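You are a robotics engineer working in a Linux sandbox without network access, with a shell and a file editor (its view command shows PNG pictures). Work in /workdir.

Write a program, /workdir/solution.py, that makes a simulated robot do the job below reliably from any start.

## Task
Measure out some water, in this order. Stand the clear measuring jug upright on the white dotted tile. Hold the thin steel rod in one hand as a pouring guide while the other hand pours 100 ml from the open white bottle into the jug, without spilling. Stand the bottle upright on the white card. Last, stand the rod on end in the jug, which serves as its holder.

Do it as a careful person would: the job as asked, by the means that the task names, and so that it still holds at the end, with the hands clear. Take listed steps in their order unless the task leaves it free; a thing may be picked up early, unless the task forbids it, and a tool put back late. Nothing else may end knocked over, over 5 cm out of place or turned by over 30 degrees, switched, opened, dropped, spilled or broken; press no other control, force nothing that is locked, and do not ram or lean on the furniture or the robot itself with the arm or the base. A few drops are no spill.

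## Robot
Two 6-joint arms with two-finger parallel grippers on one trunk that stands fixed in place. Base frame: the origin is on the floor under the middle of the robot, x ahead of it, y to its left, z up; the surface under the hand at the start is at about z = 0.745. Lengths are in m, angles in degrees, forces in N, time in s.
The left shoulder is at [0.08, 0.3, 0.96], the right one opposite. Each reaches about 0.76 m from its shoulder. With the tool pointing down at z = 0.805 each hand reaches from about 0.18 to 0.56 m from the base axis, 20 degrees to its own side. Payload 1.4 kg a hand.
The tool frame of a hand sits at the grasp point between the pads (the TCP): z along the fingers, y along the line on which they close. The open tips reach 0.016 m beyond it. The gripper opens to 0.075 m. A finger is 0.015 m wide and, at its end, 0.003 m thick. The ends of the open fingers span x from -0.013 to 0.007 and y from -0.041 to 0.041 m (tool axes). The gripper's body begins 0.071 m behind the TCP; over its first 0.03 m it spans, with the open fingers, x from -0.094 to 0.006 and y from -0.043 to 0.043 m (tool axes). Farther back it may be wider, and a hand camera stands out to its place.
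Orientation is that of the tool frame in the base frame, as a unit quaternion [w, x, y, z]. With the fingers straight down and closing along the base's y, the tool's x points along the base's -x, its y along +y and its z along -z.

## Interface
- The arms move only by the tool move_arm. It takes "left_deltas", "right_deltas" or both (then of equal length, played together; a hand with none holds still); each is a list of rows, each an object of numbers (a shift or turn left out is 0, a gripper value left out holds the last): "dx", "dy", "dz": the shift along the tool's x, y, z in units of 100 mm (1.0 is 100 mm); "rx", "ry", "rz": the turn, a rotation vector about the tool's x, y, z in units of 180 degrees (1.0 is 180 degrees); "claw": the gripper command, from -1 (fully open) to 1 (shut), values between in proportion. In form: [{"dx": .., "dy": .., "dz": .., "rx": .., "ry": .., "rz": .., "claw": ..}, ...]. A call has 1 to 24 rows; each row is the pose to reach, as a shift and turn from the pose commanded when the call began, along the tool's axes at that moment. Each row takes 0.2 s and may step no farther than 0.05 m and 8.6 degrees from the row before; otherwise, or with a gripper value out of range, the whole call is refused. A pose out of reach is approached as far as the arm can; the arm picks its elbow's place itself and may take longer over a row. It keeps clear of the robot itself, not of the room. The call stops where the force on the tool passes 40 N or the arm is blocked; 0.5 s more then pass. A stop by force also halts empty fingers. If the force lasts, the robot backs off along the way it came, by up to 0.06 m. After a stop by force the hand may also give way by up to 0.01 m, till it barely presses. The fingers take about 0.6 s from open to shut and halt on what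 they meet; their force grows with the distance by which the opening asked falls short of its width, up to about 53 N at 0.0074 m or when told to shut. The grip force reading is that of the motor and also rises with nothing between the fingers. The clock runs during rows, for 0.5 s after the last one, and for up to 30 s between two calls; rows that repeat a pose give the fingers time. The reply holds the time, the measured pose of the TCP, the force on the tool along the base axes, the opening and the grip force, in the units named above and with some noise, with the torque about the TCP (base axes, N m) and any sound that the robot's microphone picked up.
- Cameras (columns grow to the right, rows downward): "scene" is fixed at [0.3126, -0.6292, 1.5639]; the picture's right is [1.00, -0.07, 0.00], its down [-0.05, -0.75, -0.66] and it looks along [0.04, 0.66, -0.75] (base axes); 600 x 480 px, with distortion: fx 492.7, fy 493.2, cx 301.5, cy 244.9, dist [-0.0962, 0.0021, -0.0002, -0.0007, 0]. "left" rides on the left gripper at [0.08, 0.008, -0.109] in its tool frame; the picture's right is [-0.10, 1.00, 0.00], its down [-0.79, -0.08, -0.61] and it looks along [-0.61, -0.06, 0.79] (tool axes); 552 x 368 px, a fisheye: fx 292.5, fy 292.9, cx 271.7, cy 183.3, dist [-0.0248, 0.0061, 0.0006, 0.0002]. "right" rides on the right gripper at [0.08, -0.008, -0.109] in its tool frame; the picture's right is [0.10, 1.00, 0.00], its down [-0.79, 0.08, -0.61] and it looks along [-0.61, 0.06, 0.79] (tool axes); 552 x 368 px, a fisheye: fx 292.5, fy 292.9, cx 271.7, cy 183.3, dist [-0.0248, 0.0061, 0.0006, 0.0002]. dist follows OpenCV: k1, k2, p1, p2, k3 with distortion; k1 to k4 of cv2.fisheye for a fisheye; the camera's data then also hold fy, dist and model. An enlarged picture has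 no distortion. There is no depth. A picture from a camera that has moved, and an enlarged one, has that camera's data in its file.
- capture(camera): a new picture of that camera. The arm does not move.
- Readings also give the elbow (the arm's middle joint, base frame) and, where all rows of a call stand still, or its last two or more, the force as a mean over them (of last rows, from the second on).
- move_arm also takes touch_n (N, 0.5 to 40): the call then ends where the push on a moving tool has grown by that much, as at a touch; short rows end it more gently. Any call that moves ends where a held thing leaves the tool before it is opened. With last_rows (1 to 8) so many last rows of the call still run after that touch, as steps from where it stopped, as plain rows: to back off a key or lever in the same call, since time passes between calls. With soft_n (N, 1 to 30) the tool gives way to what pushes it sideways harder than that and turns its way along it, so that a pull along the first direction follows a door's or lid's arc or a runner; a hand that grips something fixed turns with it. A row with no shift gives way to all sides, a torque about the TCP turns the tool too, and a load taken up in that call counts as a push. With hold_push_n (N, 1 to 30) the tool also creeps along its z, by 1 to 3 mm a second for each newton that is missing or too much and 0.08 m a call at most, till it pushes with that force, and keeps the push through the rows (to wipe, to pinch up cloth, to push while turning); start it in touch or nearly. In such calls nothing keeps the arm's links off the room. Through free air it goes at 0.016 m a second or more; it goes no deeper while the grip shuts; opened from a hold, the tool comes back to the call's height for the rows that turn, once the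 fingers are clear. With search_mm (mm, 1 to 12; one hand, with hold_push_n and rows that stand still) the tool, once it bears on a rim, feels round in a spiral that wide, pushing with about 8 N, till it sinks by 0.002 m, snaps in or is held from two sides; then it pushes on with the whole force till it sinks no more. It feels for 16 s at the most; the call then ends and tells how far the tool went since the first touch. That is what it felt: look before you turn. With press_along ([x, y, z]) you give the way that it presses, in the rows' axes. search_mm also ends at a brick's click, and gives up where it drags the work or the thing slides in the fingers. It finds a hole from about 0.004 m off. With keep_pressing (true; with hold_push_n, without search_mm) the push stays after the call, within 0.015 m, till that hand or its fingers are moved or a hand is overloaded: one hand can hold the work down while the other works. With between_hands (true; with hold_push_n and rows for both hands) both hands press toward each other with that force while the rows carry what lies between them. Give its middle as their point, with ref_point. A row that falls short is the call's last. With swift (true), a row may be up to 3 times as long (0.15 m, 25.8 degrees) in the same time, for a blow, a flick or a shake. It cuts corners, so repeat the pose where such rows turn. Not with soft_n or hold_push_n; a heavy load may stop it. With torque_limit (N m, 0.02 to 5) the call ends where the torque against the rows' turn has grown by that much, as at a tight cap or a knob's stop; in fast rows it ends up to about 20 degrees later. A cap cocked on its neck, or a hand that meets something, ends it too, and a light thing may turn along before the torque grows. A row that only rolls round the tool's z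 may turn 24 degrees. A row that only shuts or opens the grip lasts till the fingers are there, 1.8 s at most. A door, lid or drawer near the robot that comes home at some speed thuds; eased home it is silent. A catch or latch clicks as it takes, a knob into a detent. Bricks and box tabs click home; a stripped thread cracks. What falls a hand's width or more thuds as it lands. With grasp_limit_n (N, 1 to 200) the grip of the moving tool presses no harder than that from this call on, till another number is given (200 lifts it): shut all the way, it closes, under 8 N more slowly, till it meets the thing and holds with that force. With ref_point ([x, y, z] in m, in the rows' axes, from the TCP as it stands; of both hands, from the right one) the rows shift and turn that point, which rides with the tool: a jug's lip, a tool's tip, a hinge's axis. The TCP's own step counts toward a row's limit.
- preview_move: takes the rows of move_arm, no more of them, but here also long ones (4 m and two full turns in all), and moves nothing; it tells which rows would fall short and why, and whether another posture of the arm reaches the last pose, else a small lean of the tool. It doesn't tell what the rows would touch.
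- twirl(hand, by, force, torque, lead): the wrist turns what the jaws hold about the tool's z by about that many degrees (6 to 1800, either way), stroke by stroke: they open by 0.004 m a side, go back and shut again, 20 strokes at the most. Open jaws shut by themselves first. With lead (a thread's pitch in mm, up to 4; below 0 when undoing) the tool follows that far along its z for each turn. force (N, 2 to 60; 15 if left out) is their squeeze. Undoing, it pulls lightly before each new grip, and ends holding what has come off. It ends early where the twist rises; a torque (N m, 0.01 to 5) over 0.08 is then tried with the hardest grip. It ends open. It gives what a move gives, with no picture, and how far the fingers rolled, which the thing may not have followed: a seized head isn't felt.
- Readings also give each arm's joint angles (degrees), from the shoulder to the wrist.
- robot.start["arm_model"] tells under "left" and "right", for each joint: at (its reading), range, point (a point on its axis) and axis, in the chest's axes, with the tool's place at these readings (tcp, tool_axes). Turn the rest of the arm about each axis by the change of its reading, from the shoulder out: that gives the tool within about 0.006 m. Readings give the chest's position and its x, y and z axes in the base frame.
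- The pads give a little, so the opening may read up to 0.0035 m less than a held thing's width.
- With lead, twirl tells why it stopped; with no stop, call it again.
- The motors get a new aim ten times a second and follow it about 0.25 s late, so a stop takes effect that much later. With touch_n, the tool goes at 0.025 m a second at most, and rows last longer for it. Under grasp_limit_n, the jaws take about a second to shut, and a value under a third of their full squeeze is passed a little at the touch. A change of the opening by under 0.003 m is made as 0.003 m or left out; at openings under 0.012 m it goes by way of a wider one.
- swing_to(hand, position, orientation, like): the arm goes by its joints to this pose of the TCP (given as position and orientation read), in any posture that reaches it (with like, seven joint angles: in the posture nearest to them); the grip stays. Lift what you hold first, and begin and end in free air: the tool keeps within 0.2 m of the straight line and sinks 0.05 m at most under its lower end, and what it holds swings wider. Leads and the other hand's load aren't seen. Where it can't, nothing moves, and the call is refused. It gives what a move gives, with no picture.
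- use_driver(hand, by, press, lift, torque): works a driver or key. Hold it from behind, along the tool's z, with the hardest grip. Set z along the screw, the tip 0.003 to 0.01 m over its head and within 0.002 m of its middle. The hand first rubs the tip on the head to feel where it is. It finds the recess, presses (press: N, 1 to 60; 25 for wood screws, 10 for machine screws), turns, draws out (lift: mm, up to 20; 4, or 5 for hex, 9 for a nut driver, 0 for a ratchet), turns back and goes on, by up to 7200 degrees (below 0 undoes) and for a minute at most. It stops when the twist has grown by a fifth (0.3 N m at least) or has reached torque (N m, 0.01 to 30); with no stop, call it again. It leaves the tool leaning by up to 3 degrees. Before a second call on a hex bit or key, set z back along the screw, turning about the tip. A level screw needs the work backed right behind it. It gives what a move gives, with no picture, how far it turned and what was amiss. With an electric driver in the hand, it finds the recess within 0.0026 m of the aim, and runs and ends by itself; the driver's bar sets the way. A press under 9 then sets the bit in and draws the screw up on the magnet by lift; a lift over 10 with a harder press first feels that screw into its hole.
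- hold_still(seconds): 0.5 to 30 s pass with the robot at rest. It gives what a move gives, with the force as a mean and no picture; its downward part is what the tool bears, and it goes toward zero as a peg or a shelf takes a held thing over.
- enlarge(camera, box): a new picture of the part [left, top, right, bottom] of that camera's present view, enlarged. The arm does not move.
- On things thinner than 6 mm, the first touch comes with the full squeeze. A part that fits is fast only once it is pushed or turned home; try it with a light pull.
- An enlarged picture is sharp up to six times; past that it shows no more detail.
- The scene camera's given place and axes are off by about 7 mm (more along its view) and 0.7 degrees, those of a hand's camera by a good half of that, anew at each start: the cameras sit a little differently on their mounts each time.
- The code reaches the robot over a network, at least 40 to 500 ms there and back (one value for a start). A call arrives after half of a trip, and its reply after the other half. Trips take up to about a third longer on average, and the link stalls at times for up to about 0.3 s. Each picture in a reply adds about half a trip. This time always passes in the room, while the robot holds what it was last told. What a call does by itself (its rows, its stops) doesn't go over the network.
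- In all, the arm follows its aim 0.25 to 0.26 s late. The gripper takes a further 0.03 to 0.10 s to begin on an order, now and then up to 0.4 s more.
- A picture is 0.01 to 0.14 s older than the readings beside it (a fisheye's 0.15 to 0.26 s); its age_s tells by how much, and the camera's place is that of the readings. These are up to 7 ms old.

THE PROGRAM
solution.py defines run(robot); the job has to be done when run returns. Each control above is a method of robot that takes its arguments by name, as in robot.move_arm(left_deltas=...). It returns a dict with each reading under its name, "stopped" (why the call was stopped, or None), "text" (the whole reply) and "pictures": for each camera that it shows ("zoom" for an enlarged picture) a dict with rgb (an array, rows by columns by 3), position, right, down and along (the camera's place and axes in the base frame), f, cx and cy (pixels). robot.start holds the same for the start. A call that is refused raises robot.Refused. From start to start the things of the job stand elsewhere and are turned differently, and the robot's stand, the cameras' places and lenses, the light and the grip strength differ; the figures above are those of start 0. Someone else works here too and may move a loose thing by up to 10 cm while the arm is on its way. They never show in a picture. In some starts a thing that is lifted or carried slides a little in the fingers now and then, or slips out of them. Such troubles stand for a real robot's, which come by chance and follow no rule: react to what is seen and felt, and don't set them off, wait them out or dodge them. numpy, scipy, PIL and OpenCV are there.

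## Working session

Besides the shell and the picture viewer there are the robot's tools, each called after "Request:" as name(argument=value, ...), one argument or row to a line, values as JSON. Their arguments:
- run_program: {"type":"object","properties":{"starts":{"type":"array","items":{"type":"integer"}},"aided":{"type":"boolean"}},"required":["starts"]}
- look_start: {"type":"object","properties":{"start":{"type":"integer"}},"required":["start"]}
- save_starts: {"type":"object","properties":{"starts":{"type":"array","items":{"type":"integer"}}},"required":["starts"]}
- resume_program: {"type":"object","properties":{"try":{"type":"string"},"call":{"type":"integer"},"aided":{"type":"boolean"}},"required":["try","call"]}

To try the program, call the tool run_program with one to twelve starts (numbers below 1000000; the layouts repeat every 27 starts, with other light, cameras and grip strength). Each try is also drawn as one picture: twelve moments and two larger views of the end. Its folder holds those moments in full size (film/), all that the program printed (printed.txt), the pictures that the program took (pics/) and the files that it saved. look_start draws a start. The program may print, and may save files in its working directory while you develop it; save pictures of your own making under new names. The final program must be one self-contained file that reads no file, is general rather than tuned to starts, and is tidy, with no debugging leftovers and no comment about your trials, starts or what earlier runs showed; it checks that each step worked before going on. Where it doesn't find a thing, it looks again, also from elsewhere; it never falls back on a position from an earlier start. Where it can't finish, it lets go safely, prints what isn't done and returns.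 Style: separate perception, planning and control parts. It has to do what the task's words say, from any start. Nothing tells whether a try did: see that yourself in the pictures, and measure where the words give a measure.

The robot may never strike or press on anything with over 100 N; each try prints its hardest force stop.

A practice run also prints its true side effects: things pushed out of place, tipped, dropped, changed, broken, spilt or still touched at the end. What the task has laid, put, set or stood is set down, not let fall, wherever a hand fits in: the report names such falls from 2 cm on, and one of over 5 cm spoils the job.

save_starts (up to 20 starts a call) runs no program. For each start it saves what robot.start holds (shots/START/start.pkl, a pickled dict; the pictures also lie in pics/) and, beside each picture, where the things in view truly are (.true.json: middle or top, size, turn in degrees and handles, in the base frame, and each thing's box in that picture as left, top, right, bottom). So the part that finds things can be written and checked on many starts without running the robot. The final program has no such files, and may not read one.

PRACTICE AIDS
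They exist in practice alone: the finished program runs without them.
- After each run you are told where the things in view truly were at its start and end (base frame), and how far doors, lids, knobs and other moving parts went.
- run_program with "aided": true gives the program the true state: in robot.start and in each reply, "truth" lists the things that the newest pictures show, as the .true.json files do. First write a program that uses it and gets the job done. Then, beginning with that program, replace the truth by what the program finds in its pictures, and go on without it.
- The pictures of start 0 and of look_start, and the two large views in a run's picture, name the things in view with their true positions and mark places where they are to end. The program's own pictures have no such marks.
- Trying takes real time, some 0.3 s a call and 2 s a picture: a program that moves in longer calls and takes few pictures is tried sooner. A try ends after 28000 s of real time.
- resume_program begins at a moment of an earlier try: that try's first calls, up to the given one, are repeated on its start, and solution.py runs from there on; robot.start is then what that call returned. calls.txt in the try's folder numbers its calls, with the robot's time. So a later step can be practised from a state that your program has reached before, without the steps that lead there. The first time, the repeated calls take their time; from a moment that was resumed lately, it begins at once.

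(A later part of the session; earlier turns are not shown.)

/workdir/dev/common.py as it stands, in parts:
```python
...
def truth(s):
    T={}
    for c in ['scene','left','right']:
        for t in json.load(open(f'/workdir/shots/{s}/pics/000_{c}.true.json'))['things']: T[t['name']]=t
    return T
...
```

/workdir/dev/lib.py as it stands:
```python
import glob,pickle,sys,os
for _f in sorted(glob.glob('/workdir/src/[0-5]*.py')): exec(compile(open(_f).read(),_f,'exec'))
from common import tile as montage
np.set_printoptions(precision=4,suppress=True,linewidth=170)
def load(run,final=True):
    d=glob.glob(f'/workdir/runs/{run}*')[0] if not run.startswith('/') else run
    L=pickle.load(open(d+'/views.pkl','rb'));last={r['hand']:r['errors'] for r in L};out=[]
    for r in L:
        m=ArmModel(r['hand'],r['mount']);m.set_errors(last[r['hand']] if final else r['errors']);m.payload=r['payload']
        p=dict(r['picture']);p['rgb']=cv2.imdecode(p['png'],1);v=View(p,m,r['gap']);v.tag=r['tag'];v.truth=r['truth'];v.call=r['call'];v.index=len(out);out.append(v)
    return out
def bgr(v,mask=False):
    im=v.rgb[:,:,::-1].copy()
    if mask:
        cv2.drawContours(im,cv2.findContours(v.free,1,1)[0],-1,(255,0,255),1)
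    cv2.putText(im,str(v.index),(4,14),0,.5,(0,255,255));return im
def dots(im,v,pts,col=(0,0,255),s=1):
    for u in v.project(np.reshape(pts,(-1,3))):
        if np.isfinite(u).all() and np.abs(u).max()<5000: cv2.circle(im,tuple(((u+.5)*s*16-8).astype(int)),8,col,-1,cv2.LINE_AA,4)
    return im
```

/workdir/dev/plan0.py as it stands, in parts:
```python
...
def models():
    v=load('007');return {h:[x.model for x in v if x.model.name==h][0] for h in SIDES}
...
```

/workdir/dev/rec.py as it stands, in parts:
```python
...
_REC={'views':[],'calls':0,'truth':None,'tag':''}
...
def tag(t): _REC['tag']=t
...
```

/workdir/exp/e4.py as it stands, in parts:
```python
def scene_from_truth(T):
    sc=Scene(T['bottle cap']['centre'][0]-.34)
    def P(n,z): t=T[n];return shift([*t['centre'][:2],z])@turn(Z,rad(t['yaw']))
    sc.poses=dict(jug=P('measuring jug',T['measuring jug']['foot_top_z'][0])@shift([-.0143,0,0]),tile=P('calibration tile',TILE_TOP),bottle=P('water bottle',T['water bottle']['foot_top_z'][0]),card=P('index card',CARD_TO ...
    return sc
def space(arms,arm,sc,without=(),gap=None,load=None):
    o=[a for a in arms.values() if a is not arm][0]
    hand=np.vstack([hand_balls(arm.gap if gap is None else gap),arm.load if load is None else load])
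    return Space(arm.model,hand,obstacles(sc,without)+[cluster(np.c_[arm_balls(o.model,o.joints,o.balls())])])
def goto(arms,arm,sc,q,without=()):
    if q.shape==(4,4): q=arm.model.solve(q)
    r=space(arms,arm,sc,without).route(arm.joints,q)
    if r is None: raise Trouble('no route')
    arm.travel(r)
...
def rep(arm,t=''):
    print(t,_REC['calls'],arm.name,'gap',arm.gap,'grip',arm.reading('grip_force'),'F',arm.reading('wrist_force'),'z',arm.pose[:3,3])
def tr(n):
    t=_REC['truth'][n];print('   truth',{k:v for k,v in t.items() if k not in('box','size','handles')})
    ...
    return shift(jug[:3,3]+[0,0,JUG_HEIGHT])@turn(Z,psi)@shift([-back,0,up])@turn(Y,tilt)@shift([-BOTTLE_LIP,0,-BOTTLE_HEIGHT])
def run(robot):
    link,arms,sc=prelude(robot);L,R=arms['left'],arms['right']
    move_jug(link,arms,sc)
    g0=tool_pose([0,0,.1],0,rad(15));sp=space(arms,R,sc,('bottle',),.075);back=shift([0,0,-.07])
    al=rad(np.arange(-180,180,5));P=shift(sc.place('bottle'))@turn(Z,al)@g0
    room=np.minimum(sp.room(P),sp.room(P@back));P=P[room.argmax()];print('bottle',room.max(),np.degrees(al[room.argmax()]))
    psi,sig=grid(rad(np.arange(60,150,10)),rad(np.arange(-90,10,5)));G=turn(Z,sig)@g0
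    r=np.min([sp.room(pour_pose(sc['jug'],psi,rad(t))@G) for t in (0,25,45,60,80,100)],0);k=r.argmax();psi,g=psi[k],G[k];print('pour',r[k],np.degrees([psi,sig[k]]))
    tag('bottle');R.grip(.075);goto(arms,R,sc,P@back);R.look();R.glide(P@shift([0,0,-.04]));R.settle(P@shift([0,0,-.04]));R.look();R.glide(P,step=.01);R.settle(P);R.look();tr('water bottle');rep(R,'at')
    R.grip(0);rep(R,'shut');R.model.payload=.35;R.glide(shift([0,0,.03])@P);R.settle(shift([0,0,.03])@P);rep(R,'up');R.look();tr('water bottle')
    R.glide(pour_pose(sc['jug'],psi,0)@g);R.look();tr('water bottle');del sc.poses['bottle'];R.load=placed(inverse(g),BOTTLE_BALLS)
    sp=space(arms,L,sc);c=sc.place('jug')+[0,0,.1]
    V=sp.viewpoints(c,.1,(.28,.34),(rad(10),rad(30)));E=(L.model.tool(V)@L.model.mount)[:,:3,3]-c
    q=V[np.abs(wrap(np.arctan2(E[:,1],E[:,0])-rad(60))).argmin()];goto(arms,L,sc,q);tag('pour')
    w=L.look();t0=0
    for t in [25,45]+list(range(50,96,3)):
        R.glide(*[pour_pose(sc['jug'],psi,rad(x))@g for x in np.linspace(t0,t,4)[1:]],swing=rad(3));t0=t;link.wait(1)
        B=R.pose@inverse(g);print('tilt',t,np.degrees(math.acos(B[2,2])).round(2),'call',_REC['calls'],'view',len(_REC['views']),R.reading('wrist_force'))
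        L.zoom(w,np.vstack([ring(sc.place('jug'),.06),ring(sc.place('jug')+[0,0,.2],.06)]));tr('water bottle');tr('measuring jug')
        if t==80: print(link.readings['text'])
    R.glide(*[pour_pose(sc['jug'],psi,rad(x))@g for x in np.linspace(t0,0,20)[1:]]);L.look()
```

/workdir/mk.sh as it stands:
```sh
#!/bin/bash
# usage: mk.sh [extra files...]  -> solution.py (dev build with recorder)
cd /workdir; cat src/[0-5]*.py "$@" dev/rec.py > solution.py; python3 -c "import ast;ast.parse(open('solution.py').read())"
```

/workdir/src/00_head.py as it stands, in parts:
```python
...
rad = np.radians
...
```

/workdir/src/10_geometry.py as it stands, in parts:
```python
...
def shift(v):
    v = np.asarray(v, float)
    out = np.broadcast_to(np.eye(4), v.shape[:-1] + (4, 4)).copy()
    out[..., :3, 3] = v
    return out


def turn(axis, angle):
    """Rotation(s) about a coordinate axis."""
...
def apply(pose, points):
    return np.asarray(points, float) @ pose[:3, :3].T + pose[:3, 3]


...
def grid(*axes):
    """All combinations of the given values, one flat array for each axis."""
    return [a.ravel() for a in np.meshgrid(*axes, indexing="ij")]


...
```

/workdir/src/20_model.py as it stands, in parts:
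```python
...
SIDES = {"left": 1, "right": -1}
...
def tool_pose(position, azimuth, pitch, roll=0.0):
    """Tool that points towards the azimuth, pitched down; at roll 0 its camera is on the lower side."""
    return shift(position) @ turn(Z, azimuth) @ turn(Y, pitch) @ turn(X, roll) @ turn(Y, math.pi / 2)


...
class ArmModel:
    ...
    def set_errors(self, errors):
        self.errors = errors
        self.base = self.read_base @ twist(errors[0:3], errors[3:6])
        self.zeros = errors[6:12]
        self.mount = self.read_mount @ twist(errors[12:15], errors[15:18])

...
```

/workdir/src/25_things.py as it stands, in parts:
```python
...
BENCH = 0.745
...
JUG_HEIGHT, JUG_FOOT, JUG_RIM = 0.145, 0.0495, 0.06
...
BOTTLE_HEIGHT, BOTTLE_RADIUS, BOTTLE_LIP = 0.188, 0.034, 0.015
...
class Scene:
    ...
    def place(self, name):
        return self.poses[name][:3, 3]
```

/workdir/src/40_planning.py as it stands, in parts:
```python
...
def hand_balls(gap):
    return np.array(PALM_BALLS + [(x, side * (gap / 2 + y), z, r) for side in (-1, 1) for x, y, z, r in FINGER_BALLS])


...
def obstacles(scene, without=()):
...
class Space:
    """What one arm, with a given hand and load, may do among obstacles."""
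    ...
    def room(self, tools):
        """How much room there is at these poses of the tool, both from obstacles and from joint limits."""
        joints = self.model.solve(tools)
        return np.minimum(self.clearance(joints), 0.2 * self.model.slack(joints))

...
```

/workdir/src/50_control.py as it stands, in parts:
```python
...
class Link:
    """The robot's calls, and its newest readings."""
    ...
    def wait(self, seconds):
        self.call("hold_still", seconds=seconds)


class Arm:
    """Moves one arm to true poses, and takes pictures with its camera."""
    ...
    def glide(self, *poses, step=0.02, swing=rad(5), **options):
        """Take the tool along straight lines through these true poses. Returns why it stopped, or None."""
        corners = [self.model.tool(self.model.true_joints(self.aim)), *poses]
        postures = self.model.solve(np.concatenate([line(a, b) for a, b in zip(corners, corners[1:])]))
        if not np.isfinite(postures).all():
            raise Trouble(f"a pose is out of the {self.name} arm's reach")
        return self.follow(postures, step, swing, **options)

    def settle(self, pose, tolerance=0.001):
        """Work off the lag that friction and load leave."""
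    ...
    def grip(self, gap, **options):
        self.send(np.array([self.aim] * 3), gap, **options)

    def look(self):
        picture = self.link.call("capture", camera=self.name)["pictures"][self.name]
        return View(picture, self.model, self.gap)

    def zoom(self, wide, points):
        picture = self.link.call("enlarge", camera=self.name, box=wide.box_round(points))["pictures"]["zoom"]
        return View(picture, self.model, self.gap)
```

View /workdir/dev/a.png

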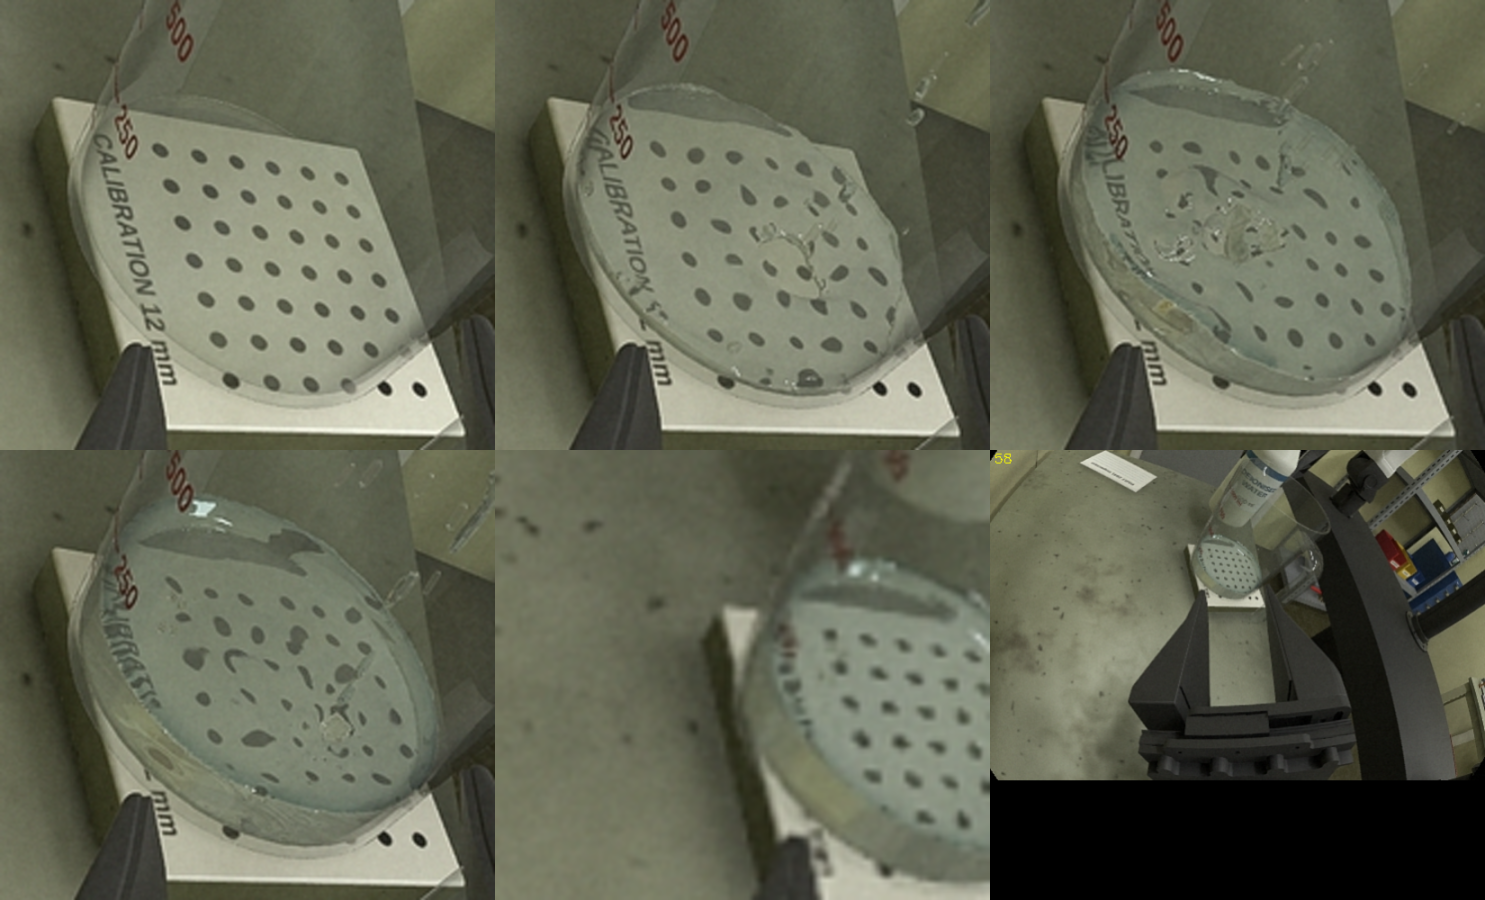

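View /workdir/runs/008_start0/film.png

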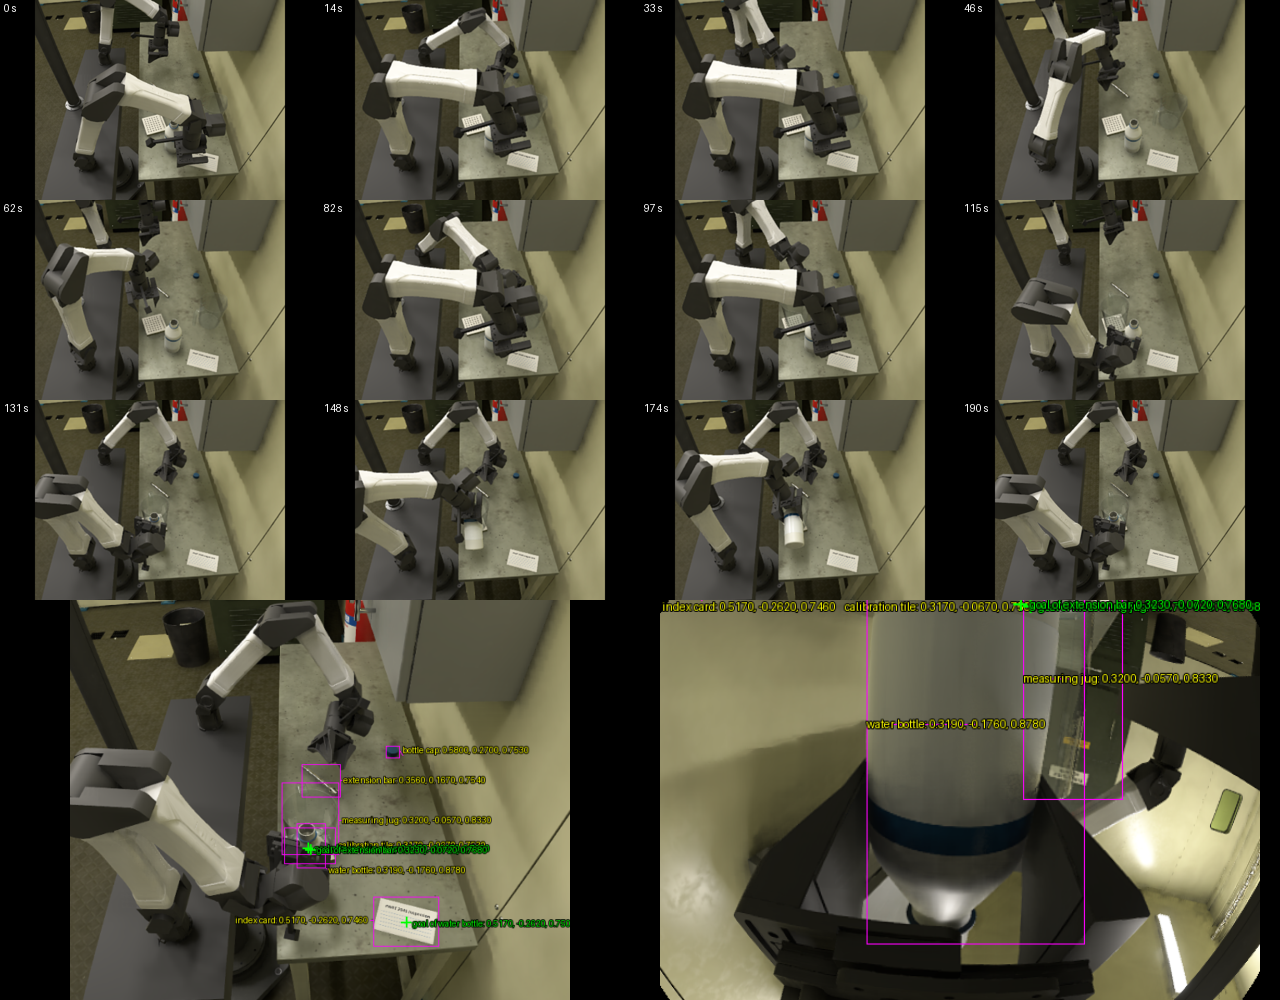

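```bash
cd /workdir
sed -n 70,82p runs/008_start0/calls.txt
python3 - <<'EOF'
s=open('/workdir/exp/e4.py').read()
open('/workdir/exp/lib4.py','w').write(s[:s.index('def run(robot)')]+'''
def resumed(robot,run='008'):
    link=Link(robot);link.wait(.5);arms={h:Arm(link,h) for h in SIDES}
    E=dict(left=[-0.001668, -0.002306, 0.012217, 0.016999, -0.005268, -0.006385, 0.000249, -0.01019, -0.000742, 0.107884, 0.027721, -0.002683, -0.004327, -0.001415, -0.00074, -0.001029, -0.002285, -0.007182],right=[-0.006707, -0.024463, 0.013544, -0.011191, -0.007306, -0.003968, 0.000276, 0.004988, -0.013938, -0.052222, 0.021534, 0.004629, 0.00407, -0.0022, -0.002794, 0.002146, 0.001519, 0.0103])
    for h in arms: arms[h].model.set_errors(np.array(E[h]));arms[h].home=arms[h].joints
    T={n:dict(centre=c,yaw=y,foot_top_z=[z]) for n,c,y,z in [('measuring jug',[.32,-.057],101,.761),('calibration tile',[.317,-.067],104,0),('extension bar',[.356,.167],127,0),('water bottle',[.391,-.187],163,.745),('index card',[.517,-.262],-20,0),('bottle cap',[.58,.27],0,0)]}
    return link,arms,scene_from_truth(T)
''')
EOF
cat > exp/e5.py <<'EOF'
def run(robot):
    link,arms,sc=resumed(robot);L,R=arms['left'],arms['right'];tag('rod')
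    rod=sc['rod'];sp=space(arms,L,sc,('rod',),.035)
    for flip in (0,math.pi):
        print(flip,sp.room(rod@tool_pose([.055,0,.008],flip,rad(90))))
    g=tool_pose([.055,0,.0085],0,rad(90));P=rod@g
    L.grip(.035);goto(arms,L,sc,shift([0,0,.08])@P);w=L.look();L.zoom(w,apply(rod,[[-.08,0,0],[.08,0,0]]));tr('extension bar')
    L.glide(shift([0,0,.02])@P);L.settle(shift([0,0,.02])@P);L.look();L.glide(P,step=.005);L.settle(P);rep(L,'at');L.look()
    L.grip(0,grasp_limit_n=4);link.wait(1);rep(L,'shut');L.look();tr('extension bar')
    def arc(b): return rod@shift([-.075+.13*math.cos(b)-.055,0,.13*math.sin(b)])@g
    for b in (20,40,60,75,90):
        L.glide(*[arc(rad(x)) for x in np.linspace(b-15,b,4)],step=.01);rep(L,b);L.look();tr('extension bar')
    L.glide(shift([0,0,.02])@arc(rad(90)));L.look();tr('extension bar')
    L.grip(0,grasp_limit_n=200);link.wait(1);rep(L,'firm');L.look();tr('extension bar')
EOF
./mk.sh exp/lib4.py exp/e5.py
```

```text
70 99.9 s capture
71 101.5 s move_arm
72 101.6 s capture
73 103.0 s move_arm
74 104.6 s move_arm
75 104.7 s capture
76 107.9 s move_arm
77 109.2 s move_arm
78 113.0 s move_arm
79 113.1 s capture
80 114.3 s move_arm
81 115.3 s move_arm
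82 115.4 s capture
```

Request:
resume_program(
  try="008_start0",
  call=77,
  aided=true,
)

```text
start 0: the program crashed; ended at 112 s after 4 calls; force stops 0; side effects: none; picture: runs/009_start0/film.png
truly, at the start (base frame, m): measuring jug middle [0.571, -0.065, 0.817], turned -155.0 degrees; calibration tile middle [0.317, -0.067, 0.753], turned 104.0 degrees; extension bar middle [0.356, 0.167, 0.754], turned 127.0 degrees; water bottle middle [0.391, -0.187, 0.839], turned 163.0 degrees; index card middle [0.517, -0.262, 0.746], turned -20.0 degrees; bottle cap middle [0.58, 0.27, 0.753], turned 0.0 degrees
truly, at the end (base frame, m): measuring jug middle [0.32, -0.057, 0.833], turned 101.0 degrees; calibration tile middle [0.317, -0.067, 0.753], turned 104.0 degrees; extension bar middle [0.356, 0.167, 0.754], turned 127.0 degrees; water bottle middle [0.391, -0.187, 0.839], turned 163.0 degrees; index card middle [0.517, -0.262, 0.746], turned -20.0 degrees; bottle cap middle [0.58, 0.27, 0.753], turned 0.0 degrees
0 -1.0
3.141592653589793 -0.0010000000000001058
real time 4 calls 4 pictures 0
Traceback (most recent call last):
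  File "solution.py", line 895, in run
    try: _run(robot)
         ~~~~^^^^^^^
  File "solution.py", line 862, in run
    L.grip(.035);goto(arms,L,sc,shift([0,0,.08])@P);w=L.look();L.zoom(w,apply(rod,[[-.08,0,0],[.08,0,0]]));tr('extension bar')
                 ~~~~^^^^^^^^^^^^^^^^^^^^^^^^^^^^^^
  File "solution.py", line 795, in goto
    if r is None: raise Trouble('no route')
                  ^^^^^^^^^^^^^^^^^^^^^^^^^
<run_path>.Trouble: no route
```

```bash
cd /workdir && sed -i 's/g=tool_pose(\[.055,0,.0085\],0,rad(90))/g=tool_pose([.055,0,.0085],math.pi,rad(90))/' exp/e5.py && ./mk.sh exp/lib4.py exp/e5.py
```

```text
(no output)
```

Request:
resume_program(
  try="008_start0",
  call=77,
  aided=true,
)

```text
start 0: the program ran to its end; ended at 143 s after 35 calls; force stops 0; side effects: none; picture: runs/010_start0/film.png
truly, at the start (base frame, m): measuring jug middle [0.571, -0.065, 0.817], turned -155.0 degrees; calibration tile middle [0.317, -0.067, 0.753], turned 104.0 degrees; extension bar middle [0.356, 0.167, 0.754], turned 127.0 degrees; water bottle middle [0.391, -0.187, 0.839], turned 163.0 degrees; index card middle [0.517, -0.262, 0.746], turned -20.0 degrees; bottle cap middle [0.58, 0.27, 0.753], turned 0.0 degrees
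truly, at the end (base frame, m): measuring jug middle [0.32, -0.057, 0.833], turned 101.0 degrees; calibration tile middle [0.317, -0.067, 0.753], turned 104.0 degrees; extension bar middle [0.374, 0.166, 0.752], turned 125.0 degrees; water bottle middle [0.391, -0.187, 0.839], turned 163.0 degrees; index card middle [0.517, -0.262, 0.746], turned -20.0 degrees; bottle cap middle [0.58, 0.27, 0.753], turned 0.0 degrees
0 -1.0
3.141592653589793 -0.0010000000000001058
   truth {'name': 'extension bar', 'centre': [0.356, 0.167, 0.754], 'yaw': 127.0, 'tilt': 0, 'foot_top_z': [0.745, 0.764]}
at 16 left gap 0.035 grip 0.0 F [3.9, -0.7, 1.6] z [0.3223 0.211  0.7606]
shut 19 left gap 0.0106 grip 23.2 F [-0.1, 0.0, 0.1] z [0.3222 0.2112 0.7605]
   truth {'name': 'extension bar', 'centre': [0.359, 0.169, 0.754], 'yaw': 126.0, 'tilt': 0, 'foot_top_z': [0.745, 0.764]}
20 21 left gap 0.0106 grip 22.4 F [1.0, 0.2, -4.0] z [0.3202 0.2069 0.8001]
   truth {'name': 'extension bar', 'centre': [0.357, 0.165, 0.791], 'yaw': 125.0, 'tilt': 2, 'foot_top_z': [0.78, 0.803]}
  [stop] 23 move_arm stopped in row 6 (left hand): the held thing left the tool; the commanded pose is now the measured one
40 23 left gap 0.0 grip 8.6 F [-1.2, -0.1, -1.6] z [0.3377 0.1883 0.8399]
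   truth {'name': 'extension bar', 'centre': [0.374, 0.166, 0.752], 'yaw': 125.0, 'tilt': 89, 'foot_top_z': [0.741, 0.764]}
60 25 left gap 0.0 grip 19.5 F [-3.6, 2.1, -0.1] z [0.3626 0.1607 0.875 ]
   truth {'name': 'extension bar', 'centre': [0.374, 0.166, 0.752], 'yaw': 125.0, 'tilt': 90, 'foot_top_z': [0.741, 0.764]}
75 27 left gap 0.0 grip 19.4 F [-2.4, 1.9, -1.9] z [0.3804 0.1353 0.8888]
   truth {'name': 'extension bar', 'centre': [0.374, 0.166, 0.752], 'yaw': 125.0, 'tilt': 90, 'foot_top_z': [0.741, 0.764]}
90 29 left gap 0.0 grip 19.3 F [-5.4, 3.5, -2.0] z [0.4015 0.1077 0.8931]
   truth {'name': 'extension bar', 'centre': [0.374, 0.166, 0.752], 'yaw': 125.0, 'tilt': 90, 'foot_top_z': [0.741, 0.764]}
   truth {'name': 'extension bar', 'centre': [0.374, 0.166, 0.752], 'yaw': 125.0, 'tilt': 90, 'foot_top_z': [0.741, 0.764]}
firm 34 left gap 0.0 grip 18.7 F [-2.8, 1.9, -1.9] z [0.4007 0.1081 0.9111]
   truth {'name': 'extension bar', 'centre': [0.374, 0.166, 0.752], 'yaw': 125.0, 'tilt': 90, 'foot_top_z': [0.741, 0.764]}
real time 31 calls 35 pictures 12
```

```bash
cd /workdir/dev; python3 -c "
from lib import *
V=load('010')
montage([cv2.resize(bgr(V[1]),(368,368))]+[bgr(V[i])[:,92:460] for i in (2,3,4,5,6)],3,'a.png',1)
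"; grep -i -n "sound\|thud" ../runs/010_start0/printed.txt
```

```text
(no output)
```

View /workdir/dev/a.png

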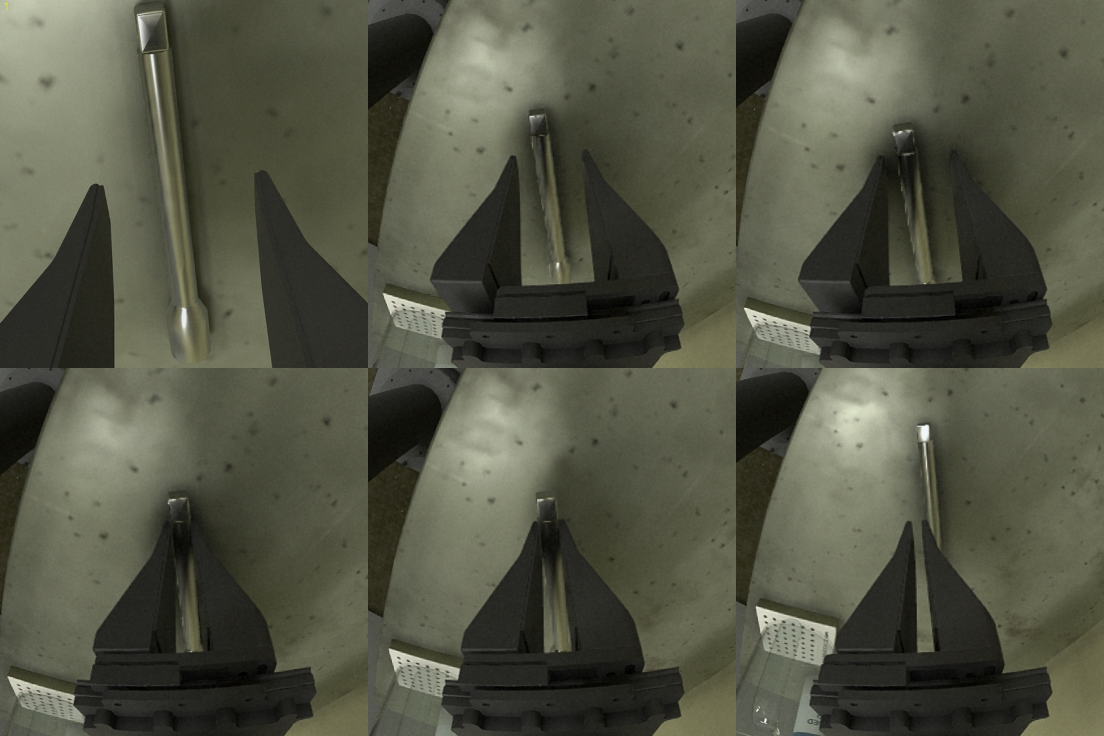

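```bash
cd /workdir && cat > exp/e5.py <<'EOF'
def run(robot):
    link,arms,sc=resumed(robot);L,R=arms['left'],arms['right'];tag('rod')
    g=tool_pose([.055,0,.0085],math.pi,rad(90))
    def arc(b): return rod@shift([-.075+.13*math.cos(b)-.055,0,.13*math.sin(b)])@g
    rod=sc['rod']
    for force in (200,4,2,1):
        P=rod@g;print('force',force)
        L.grip(.035);goto(arms,L,sc,shift([0,0,.08])@P,('rod',))
        L.glide(shift([0,0,.02])@P);L.settle(shift([0,0,.02])@P);L.glide(P,step=.005);L.settle(P);rep(L,'at')
        L.grip(0,grasp_limit_n=force);link.wait(1);rep(L,'shut')
        b0=0
        for b in (10,20,30,40,60,80):
            s=L.glide(*[arc(rad(x)) for x in np.linspace(b0,b,4)],step=.01);rep(L,b);L.look();tr('extension bar');b0=b
            if s: break
        if not s:
            L.glide(*[arc(rad(x)) for x in np.linspace(b0,0,8)],step=.01)
        L.grip(.035);L.glide(shift([0,0,.03])@L.pose);L.look();tr('extension bar')
        t=_REC['truth']['extension bar'];rod=shift([*t['centre'][:2],BENCH+.008])@turn(Z,rad(t['yaw']))
EOF
./mk.sh exp/lib4.py exp/e5.py
```

```text
(no output)
```

Request:
resume_program(
  try="008_start0",
  call=77,
  aided=true,
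)

```text
start 0: the program ran to its end; ended at 241 s after 113 calls; force stops 0; side effects: none; picture: runs/011_start0/film.png
truly, at the start (base frame, m): measuring jug middle [0.571, -0.065, 0.817], turned -155.0 degrees; calibration tile middle [0.317, -0.067, 0.753], turned 104.0 degrees; extension bar middle [0.356, 0.167, 0.754], turned 127.0 degrees; water bottle middle [0.391, -0.187, 0.839], turned 163.0 degrees; index card middle [0.517, -0.262, 0.746], turned -20.0 degrees; bottle cap middle [0.58, 0.27, 0.753], turned 0.0 degrees
truly, at the end (base frame, m): measuring jug middle [0.32, -0.057, 0.833], turned 101.0 degrees; calibration tile middle [0.317, -0.067, 0.753], turned 104.0 degrees; extension bar middle [0.346, 0.171, 0.752], turned 122.0 degrees; water bottle middle [0.391, -0.187, 0.839], turned 163.0 degrees; index card middle [0.517, -0.262, 0.746], turned -20.0 degrees; bottle cap middle [0.58, 0.27, 0.753], turned 0.0 degrees
, 0.171, 0.775], 'yaw': 122.0, 'tilt': 86, 'foot_top_z': [0.744, 0.806]}
30 74 left gap 0.011 grip 5.0 F [0.8, 1.5, -2.5] z [0.3218 0.2065 0.8194]
   truth {'name': 'extension bar', 'centre': [0.35, 0.166, 0.786], 'yaw': 122.0, 'tilt': 87, 'foot_top_z': [0.744, 0.829]}
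40 76 left gap 0.011 grip 5.5 F [0.6, 0.6, -2.1] z [0.329  0.1951 0.8382]
   truth {'name': 'extension bar', 'centre': [0.354, 0.158, 0.797], 'yaw': 122.0, 'tilt': 87, 'foot_top_z': [0.744, 0.85]}
60 78 left gap 0.011 grip 5.0 F [-3.5, 2.2, -0.8] z [0.3497 0.1643 0.8717]
   truth {'name': 'extension bar', 'centre': [0.371, 0.133, 0.823], 'yaw': 123.0, 'tilt': 89, 'foot_top_z': [0.76, 0.886]}
80 80 left gap 0.011 grip 4.6 F [-3.5, 3.9, -2.5] z [0.3729 0.129  0.8878]
   truth {'name': 'extension bar', 'centre': [0.391, 0.102, 0.835], 'yaw': 123.0, 'tilt': 89, 'foot_top_z': [0.768, 0.902]}
   truth {'name': 'extension bar', 'centre': [0.347, 0.171, 0.752], 'yaw': 122.0, 'tilt': 90, 'foot_top_z': [0.741, 0.764]}
force 1
at 95 left gap 0.035 grip 0.0 F [2.6, -0.9, 0.6] z [0.3187 0.217  0.7607]
shut 97 left gap 0.011 grip 5.9 F [2.3, 0.0, 0.2] z [0.3163 0.2182 0.7606]
10 98 left gap 0.011 grip 4.7 F [0.0, 0.2, -4.4] z [0.3097 0.2209 0.7774]
   truth {'name': 'extension bar', 'centre': [0.341, 0.174, 0.762], 'yaw': 122.0, 'tilt': 85, 'foot_top_z': [0.744, 0.78]}
20 100 left gap 0.011 grip 4.5 F [0.2, 1.1, -3.8] z [0.3142 0.216  0.8007]
   truth {'name': 'extension bar', 'centre': [0.344, 0.172, 0.775], 'yaw': 122.0, 'tilt': 86, 'foot_top_z': [0.744, 0.807]}
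30 102 left gap 0.011 grip 4.3 F [0.4, 0.3, -3.2] z [0.3192 0.2073 0.8203]
   truth {'name': 'extension bar', 'centre': [0.348, 0.165, 0.786], 'yaw': 122.0, 'tilt': 86, 'foot_top_z': [0.744, 0.829]}
40 104 left gap 0.011 grip 4.6 F [-0.7, 1.4, -2.9] z [0.3277 0.1977 0.8373]
   truth {'name': 'extension bar', 'centre': [0.354, 0.159, 0.796], 'yaw': 122.0, 'tilt': 87, 'foot_top_z': [0.744, 0.848]}
60 106 left gap 0.011 grip 5.0 F [-1.2, 1.6, -0.5] z [0.3476 0.1666 0.8711]
   truth {'name': 'extension bar', 'centre': [0.365, 0.141, 0.815], 'yaw': 124.0, 'tilt': 89, 'foot_top_z': [0.745, 0.884]}
80 108 left gap 0.011 grip 4.1 F [-4.1, 3.4, -4.6] z [0.3702 0.1296 0.8861]
   truth {'name': 'extension bar', 'centre': [0.386, 0.106, 0.828], 'yaw': 124.0, 'tilt': 90, 'foot_top_z': [0.757, 0.899]}
   truth {'name': 'extension bar', 'centre': [0.346, 0.171, 0.752], 'yaw': 122.0, 'tilt': 90, 'foot_top_z': [0.741, 0.764]}
real time 146 calls 113 pictures 28
```

```bash
cd /workdir; head -48 runs/011_start0/printed.txt | cut -c1-170
```

```text
force 200
at 12 left gap 0.035 grip 0.4 F [0.2, 0.8, 1.3] z [0.3221 0.2107 0.7606]
shut 14 left gap 0.0103 grip 52.9 F [0.1, 0.9, 1.7] z [0.3215 0.2097 0.7607]
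10 15 left gap 0.0103 grip 52.4 F [1.0, 0.1, -3.0] z [0.3185 0.2106 0.7763]
   truth {'name': 'extension bar', 'centre': [0.355, 0.169, 0.768], 'yaw': 125.0, 'tilt': 1, 'foot_top_z': [0.758, 0.779]}
20 17 left gap 0.0103 grip 53.0 F [1.4, 0.5, -3.0] z [0.3217 0.2057 0.7989]
   truth {'name': 'extension bar', 'centre': [0.358, 0.164, 0.79], 'yaw': 125.0, 'tilt': 1, 'foot_top_z': [0.78, 0.801]}
30 19 left gap 0.0103 grip 53.0 F [-1.3, 0.3, -2.5] z [0.3266 0.1985 0.818 ]
   truth {'name': 'extension bar', 'centre': [0.363, 0.156, 0.81], 'yaw': 125.0, 'tilt': 1, 'foot_top_z': [0.799, 0.82]}
40 21 left gap 0.0103 grip 52.7 F [-1.3, 1.4, -3.5] z [0.3365 0.1872 0.838 ]
   truth {'name': 'extension bar', 'centre': [0.372, 0.145, 0.83], 'yaw': 125.0, 'tilt': 1, 'foot_top_z': [0.82, 0.84]}
60 23 left gap 0.0103 grip 53.2 F [-5.2, 4.6, -1.1] z [0.358  0.1594 0.8712]
   truth {'name': 'extension bar', 'centre': [0.394, 0.117, 0.864], 'yaw': 125.0, 'tilt': 0, 'foot_top_z': [0.855, 0.874]}
  [stop] 25 move_arm stopped in row 5 (left hand): the held thing left the tool; the commanded pose is now the measured one
80 25 left gap 0.0 grip 40.5 F [1.4, -0.4, -0.3] z [0.3811 0.1309 0.887 ]
   truth {'name': 'extension bar', 'centre': [0.344, 0.17, 0.752], 'yaw': 121.0, 'tilt': 101, 'foot_top_z': [0.739, 0.765]}
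   truth {'name': 'extension bar', 'centre': [0.344, 0.17, 0.752], 'yaw': 121.0, 'tilt': 101, 'foot_top_z': [0.739, 0.765]}
force 4
at 39 left gap 0.035 grip 0.0 F [-1.0, -1.2, 0.0] z [0.3148 0.2177 0.7607]
shut 41 left gap 0.0106 grip 24.1 F [1.4, -0.7, -0.5] z [0.3155 0.2184 0.761 ]
10 42 left gap 0.0106 grip 24.7 F [-3.3, 1.8, -2.4] z [0.311  0.22   0.7784]
   truth {'name': 'extension bar', 'centre': [0.342, 0.173, 0.769], 'yaw': 121.0, 'tilt': 87, 'foot_top_z': [0.759, 0.779]}
20 44 left gap 0.0106 grip 24.4 F [-0.2, 0.5, -3.7] z [0.3149 0.2154 0.8001]
   truth {'name': 'extension bar', 'centre': [0.345, 0.169, 0.79], 'yaw': 121.0, 'tilt': 87, 'foot_top_z': [0.78, 0.8]}
30 46 left gap 0.0106 grip 23.6 F [0.6, 1.3, -3.6] z [0.3208 0.2062 0.82  ]
   truth {'name': 'extension bar', 'centre': [0.351, 0.16, 0.81], 'yaw': 121.0, 'tilt': 87, 'foot_top_z': [0.8, 0.82]}
40 48 left gap 0.0106 grip 24.4 F [-2.2, 1.7, -2.8] z [0.3277 0.1947 0.8394]
   truth {'name': 'extension bar', 'centre': [0.358, 0.148, 0.83], 'yaw': 121.0, 'tilt': 87, 'foot_top_z': [0.82, 0.84]}
60 50 left gap 0.0106 grip 24.0 F [-3.5, 1.9, -2.0] z [0.3471 0.1642 0.8724]
   truth {'name': 'extension bar', 'centre': [0.377, 0.117, 0.864], 'yaw': 121.0, 'tilt': 88, 'foot_top_z': [0.853, 0.875]}
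80 52 left gap 0.0106 grip 24.4 F [-4.6, 2.9, -2.2] z [0.3691 0.1291 0.8878]
   truth {'name': 'extension bar', 'centre': [0.398, 0.082, 0.879], 'yaw': 121.0, 'tilt': 88, 'foot_top_z': [0.868, 0.89]}
   truth {'name': 'extension bar', 'centre': [0.345, 0.172, 0.752], 'yaw': 122.0, 'tilt': 90, 'foot_top_z': [0.741, 0.764]}
force 2
at 67 left gap 0.0346 grip 0.0 F [-2.5, -0.4, 1.4] z [0.3166 0.2181 0.7606]
shut 69 left gap 0.011 grip 5.4 F [0.1, 0.7, 0.7] z [0.3171 0.2182 0.7606]
10 70 left gap 0.011 grip 5.6 F [0.7, -0.8, -3.7] z [0.3143 0.2186 0.7776]
   truth {'name': 'extension bar', 'centre': [0.345, 0.174, 0.762], 'yaw': 122.0, 'tilt': 85, 'foot_top_z': [0.744, 0.78]}
20 72 left gap 0.011 grip 6.2 F [-1.6, 2.0, -3.4] z [0.3166 0.2148 0.8002]
   truth {'name': 'extension bar', 'centre': [0.347, 0.171, 0.775], 'yaw': 122.0, 'tilt': 86, 'foot_top_z': [0.744, 0.806]}
30 74 left gap 0.011 grip 5.0 F [0.8, 1.5, -2.5] z [0.3218 0.2065 0.8194]
   truth {'name': 'extension bar', 'centre': [0.35, 0.166, 0.786], 'yaw': 122.0, 'tilt': 87, 'foot_top_z': [0.744, 0.829]}
40 76 left gap 0.011 grip 5.5 F [0.6, 0.6, -2.1] z [0.329  0.1951 0.8382]
   truth {'name': 'extension bar', 'centre': [0.354, 0.158, 0.797], 'yaw': 122.0, 'tilt': 87, 'foot_top_z': [0.744, 0.85]}
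60 78 left gap 0.011 grip 5.0 F [-3.5, 2.2, -0.8] z [0.3497 0.1643 0.8717]
   truth {'name': 'extension bar', 'centre': [0.371, 0.133, 0.823], 'yaw': 123.0, 'tilt': 89, 'foot_top_z': [0.76, 0.886]}
80 80 left gap 0.011 grip 4.6 F [-3.5, 3.9, -2.5] z [0.3729 0.129  0.8878]
   truth {'name': 'extension bar', 'centre': [0.391, 0.102, 0.835], 'yaw': 123.0, 'tilt': 89, 'foot_top_z': [0.768, 0.902]}
```

```bash
cd /workdir
cd dev && cat > plan2.py <<'EOF'
from plan0 import *
def pour_pose(jug, psi, tilt):
    back=np.interp(tilt,rad([0,45,62]),[.10,.03,.015]);up=np.interp(tilt,rad([0,25,45,62]),[.06,.075,.075,.052])
    return shift(jug[:3,3]+[0,0,JUG_HEIGHT])@turn(Z,psi)@shift([-back,0,up])@turn(Y,tilt)@shift([-BOTTLE_LIP,0,-BOTTLE_HEIGHT])
M=models()
for m in M.values(): m.set_errors(np.zeros(18))
GR=[(15,.09,0),(20,.085,0),(25,.08,0),(30,.09,0),(15,.095,180),(25,.085,180),(35,.08,180)]
for s in range(27):
    sc=scene_from_truth(truth(s));m=M['right'];ml=M['left']
    sc.poses['jug']=shift(sc.place('tile'))@turn(Z,rad(45));del sc.poses['rod']
    sp=Space(m,hand_balls(.068),obstacles(sc,('bottle',)));spl=Space(ml,hand_balls(.011),obstacles(sc,('bottle',)))
    out=[]
    for pi_,h,ro in GR:
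        g0=tool_pose([0,0,h],0,rad(pi_),rad(ro));yw=turn(Z,rad(np.arange(0,360,5)))@g0
        P=shift(sc.place('bottle'))@yw;pick=np.minimum(sp.room(P),sp.room(P@shift([0,0,-.06]))).max()
        P=shift(sc.place('card'))@yw;put=np.minimum(sp.room(P),sp.room(P@shift([0,0,-.05]))).max()
        psi,sig=grid(rad(np.arange(-30,181,10)),rad(np.arange(-120,60,7.5)));G=turn(Z,sig)@g0
        r=np.min([sp.room(pour_pose(sc['jug'],psi,rad(t))@G) for t in (0,25,45,62,80,97)],0)
        out.append(f"{max(pick*1e3,-9):3.0f}/{max(put*1e3,-9):3.0f}/{max(r.max()*1e3,-9):3.0f}({np.degrees(psi[r.argmax()]):3.0f},{np.degrees(sig[r.argmax()]):3.0f})")
    print(f'{s:2d}',*out)
EOF
time python3 plan2.py
```

```text
 0  12/ 14/ 28(100,-30)  19/ 21/ 33( 90,-22)  27/ 29/ 38(110,-15)  50/ 52/ 33(110,-15)  16/  8/ 27(110, -7)  19/ 21/ 39(120,-15)  30/ 32/ 40(120,-15)
 1  12/ 14/ 33(100,-22)  19/ 21/ 33(100,-22)  27/ 29/ 38(120,-15)  50/ 52/ 33(120,-15)  11/ -9/ 19(130,-22)  19/ 21/ 39(120,-15)  30/ 32/ 40(120,-15)
 2  12/ 14/ 33( 90,-22)  19/ 21/ 33(100,-22)  27/ 29/ 38(110,-15)  50/ 52/ 33(110,-15)  16/  7/ 17(110,-15)  19/ 14/ 39(110,-15)  30/ 28/ 40(110,-15)
 3  12/ 14/ 15(120,-45)  19/ 21/ 26(110,-22)  27/ 29/ 33(100,-22)  50/ 52/ 33(110,-15)  16/  8/ 34(110, -7)  19/ 21/ 39(120,-15)  30/ 32/ 40(120,-15)
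 4  -9/ 14/ 33(100,-22)  -9/ 21/ 33(100,-22)  -6/ 29/ 38(120,-15)  11/ 52/ 33(120,-15)   8/  8/ 23(150,-38)  19/ 21/ 37(120,-15)  30/ 32/ 35(130,-22)
 5  12/ 14/ 32( 90,-22)  19/ 21/ 33(100,-22)  27/ 29/ 35(110,-15)  50/ 52/ 33(110,-15)  10/  8/ 19(150,-45)  19/ 21/ 34(120,-22)  30/ 32/ 35(120,-22)
 6  12/ 14/ 26( 80,-30)  19/ 21/ 24( 90,-30)  27/ 29/ 26( 90,-30)  50/ 50/ 20( 90,-30)  10/ -9/ 12(110,-15)  19/ -9/ 28(120,-30)  30/  4/ 27(130,-38)
 7  12/ 14/ 28( 80,-22)  19/ 21/ 30( 80,-22)  27/ 29/ 29( 90,-22)  50/ 52/ 26(100,-22)  14/  7/ 28(100, -7)  19/ 21/ 34(100,-22)  30/ 32/ 31(130,-30)
 8  12/ 14/ 33(-30, 22)  19/ 21/ 33( 90,-22)  27/ 29/ 38(100,-15)  50/ 39/ 33(100,-15)   9/ -9/ 12(110,-22)  19/ -9/ 39(100,-15)  30/ -9/ 40(110,-15)
 9  12/ 14/ 33( 90,-22)  19/ 21/ 33(100,-22)  27/ 29/ 38(110,-15)  50/ 52/ 33(110,-15)  16/  8/ 23(110, -7)  19/ 21/ 36(110,-15)  30/ 32/ 35(120,-22)
10  12/ 14/ 33(100,-22)  19/ 21/ 33(100,-22)  27/ 29/ 27(110,-30)  50/ 52/ 23(110,-22)  15/ -9/ 11(120,-30)  19/  3/ 27(120,-30)  30/ 19/ 31(120,-30)
11  12/ 14/ 28( 80,-22)  19/ 21/ 33( 90,-22)  27/ 29/ 38(100,-15)  50/ 52/ 33(110,-15)  16/  7/ 24(100, -7)  19/ 21/ 39(110,-15)  30/ 32/ 40(110,-15)
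12  -9/ 14/ 32( 90,-22)  -9/ 21/ 29(100,-30)  -9/ 29/ 27(100,-30)   2/ 52/ 22(100,-30)   7/  9/ 11(160,-53)  19/ 21/ 22(140,-45)  30/ 32/ 20(150,-53)
13  12/ 14/ 28( 90,-30)  19/ 21/ 29(100,-30)  27/ 29/ 27(100,-30)  50/ 52/ 26( 90,-22)  16/  7/ 24(110,-15)  19/ 21/ 32(120,-22)  30/ 32/ 31(120,-30)
14  12/ 14/ 28(110,-30)  19/ 21/ 29(120,-30)  27/ 29/ 27(110,-30)  50/ 52/ 22(120,-30)  12/  7/ -4(180,-68)  19/ 21/  7(170,-60)  30/ 32/ 21(150,-45)
15  12/ 14/ 28(100,-30)  19/ 21/ 29(100,-30)  27/ 29/ 27(100,-30)  50/ 52/ 16(110,-38)  14/  8/ 11(170,-68)  19/ 21/ 15(170,-68)  30/ 32/ 16(170,-68)
16  -9/ 14/ 24(100,-38)  -9/ 21/ 33( 90,-22)  -8/ 29/ 38(100,-15)   9/ 52/ 31(100,-15)   9/  8/ 34(110,-15)  19/ 21/ 39(110,-15)  30/ 32/ 35(120,-22)
17  12/ 14/ 28( 80,-22)  19/ 21/ 32( 90,-22)  27/ 29/ 33(110,-22)  50/ 30/ 31(100,-15)  15/  7/ 23(110,-22)  19/ 21/ 39(100,-15)  30/ 32/ 40(100,-15)
18  12/ 14/ 28( 90,-30)  19/ 21/ 28( 90,-30)  27/ 29/ 22(100,-38)  50/ 52/ 16(100,-38)  16/  3/  8(150,-53)  19/ 21/ 14(170,-75)  30/ 32/ 19(-30, 22)
19  12/ 14/ 33(100,-22)  19/ 21/ 30(110,-22)  27/ 29/ 32(110,-22)  50/ 52/ 23(110,-22)  16/  7/  8(110,-15)  19/ 21/ 19(150,-53)  30/ 32/ 23(140,-45)
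20  11/ 14/ 27( 90,-30)  19/ 21/ 24(100,-38)  27/ 29/ 22(100,-38)  47/ 52/ 16(100,-38)  16/ -9/  1(180,-68)  19/ -9/ 14(180,-75)  30/  6/ 15(180,-75)
21  12/ 14/ 28(-30, 30)  19/ 21/ 29(-30, 30)  27/ 29/ 27(-30, 30)  50/ 40/ 22(120,-30)   9/ -9/ 15(100,-15)  19/  2/ 39(100,-15)  30/ 13/ 40(100,-15)
22  10/ 14/ 28(100,-30)  19/ 21/ 24(110,-38)  27/ 29/ 22(110,-38)  50/ 52/ 16(110,-38)  16/  8/ -9(-30, 22)  19/ 21/  1(180,-75)  30/ 32/ 14(180,-75)
23  12/ 14/ 28(100,-30)  19/ 21/ 33(100,-22)  27/ 29/ 38(110,-15)  50/ 52/ 32(110,-15)   9/  7/ 27(120,-15)  19/ 21/ 34(120,-22)  30/ 32/ 35(120,-22)
24  12/ 14/ 30(100,-22)  19/ 21/ 29(100,-30)  27/ 29/ 27(100,-30)  50/ 52/ 22(110,-30)  11/ -9/ 11(140,-45)  19/  5/ 15(160,-60)  30/ -9/ 17(160,-60)
25  10/ 14/ 28(100,-30)  19/ 21/ 29(100,-30)  27/ 29/ 27(100,-30)  50/ 52/ 19(110,-30)  16/ 10/ 11(180,-75)  19/ 21/ 15(170,-68)  30/ 32/ 17(160,-60)
26  12/ 14/ 28( 80,-22)  19/ 21/ 33( 90,-22)  27/ 29/ 38(100,-15)  50/ 52/ 33(100,-15)  16/  7/ 22(120,-30)  19/ 21/ 39(110,-15)  30/ 32/ 40(110,-15)
real	0m11.384s
user	0m10.901s
sys	0m0.440s
```

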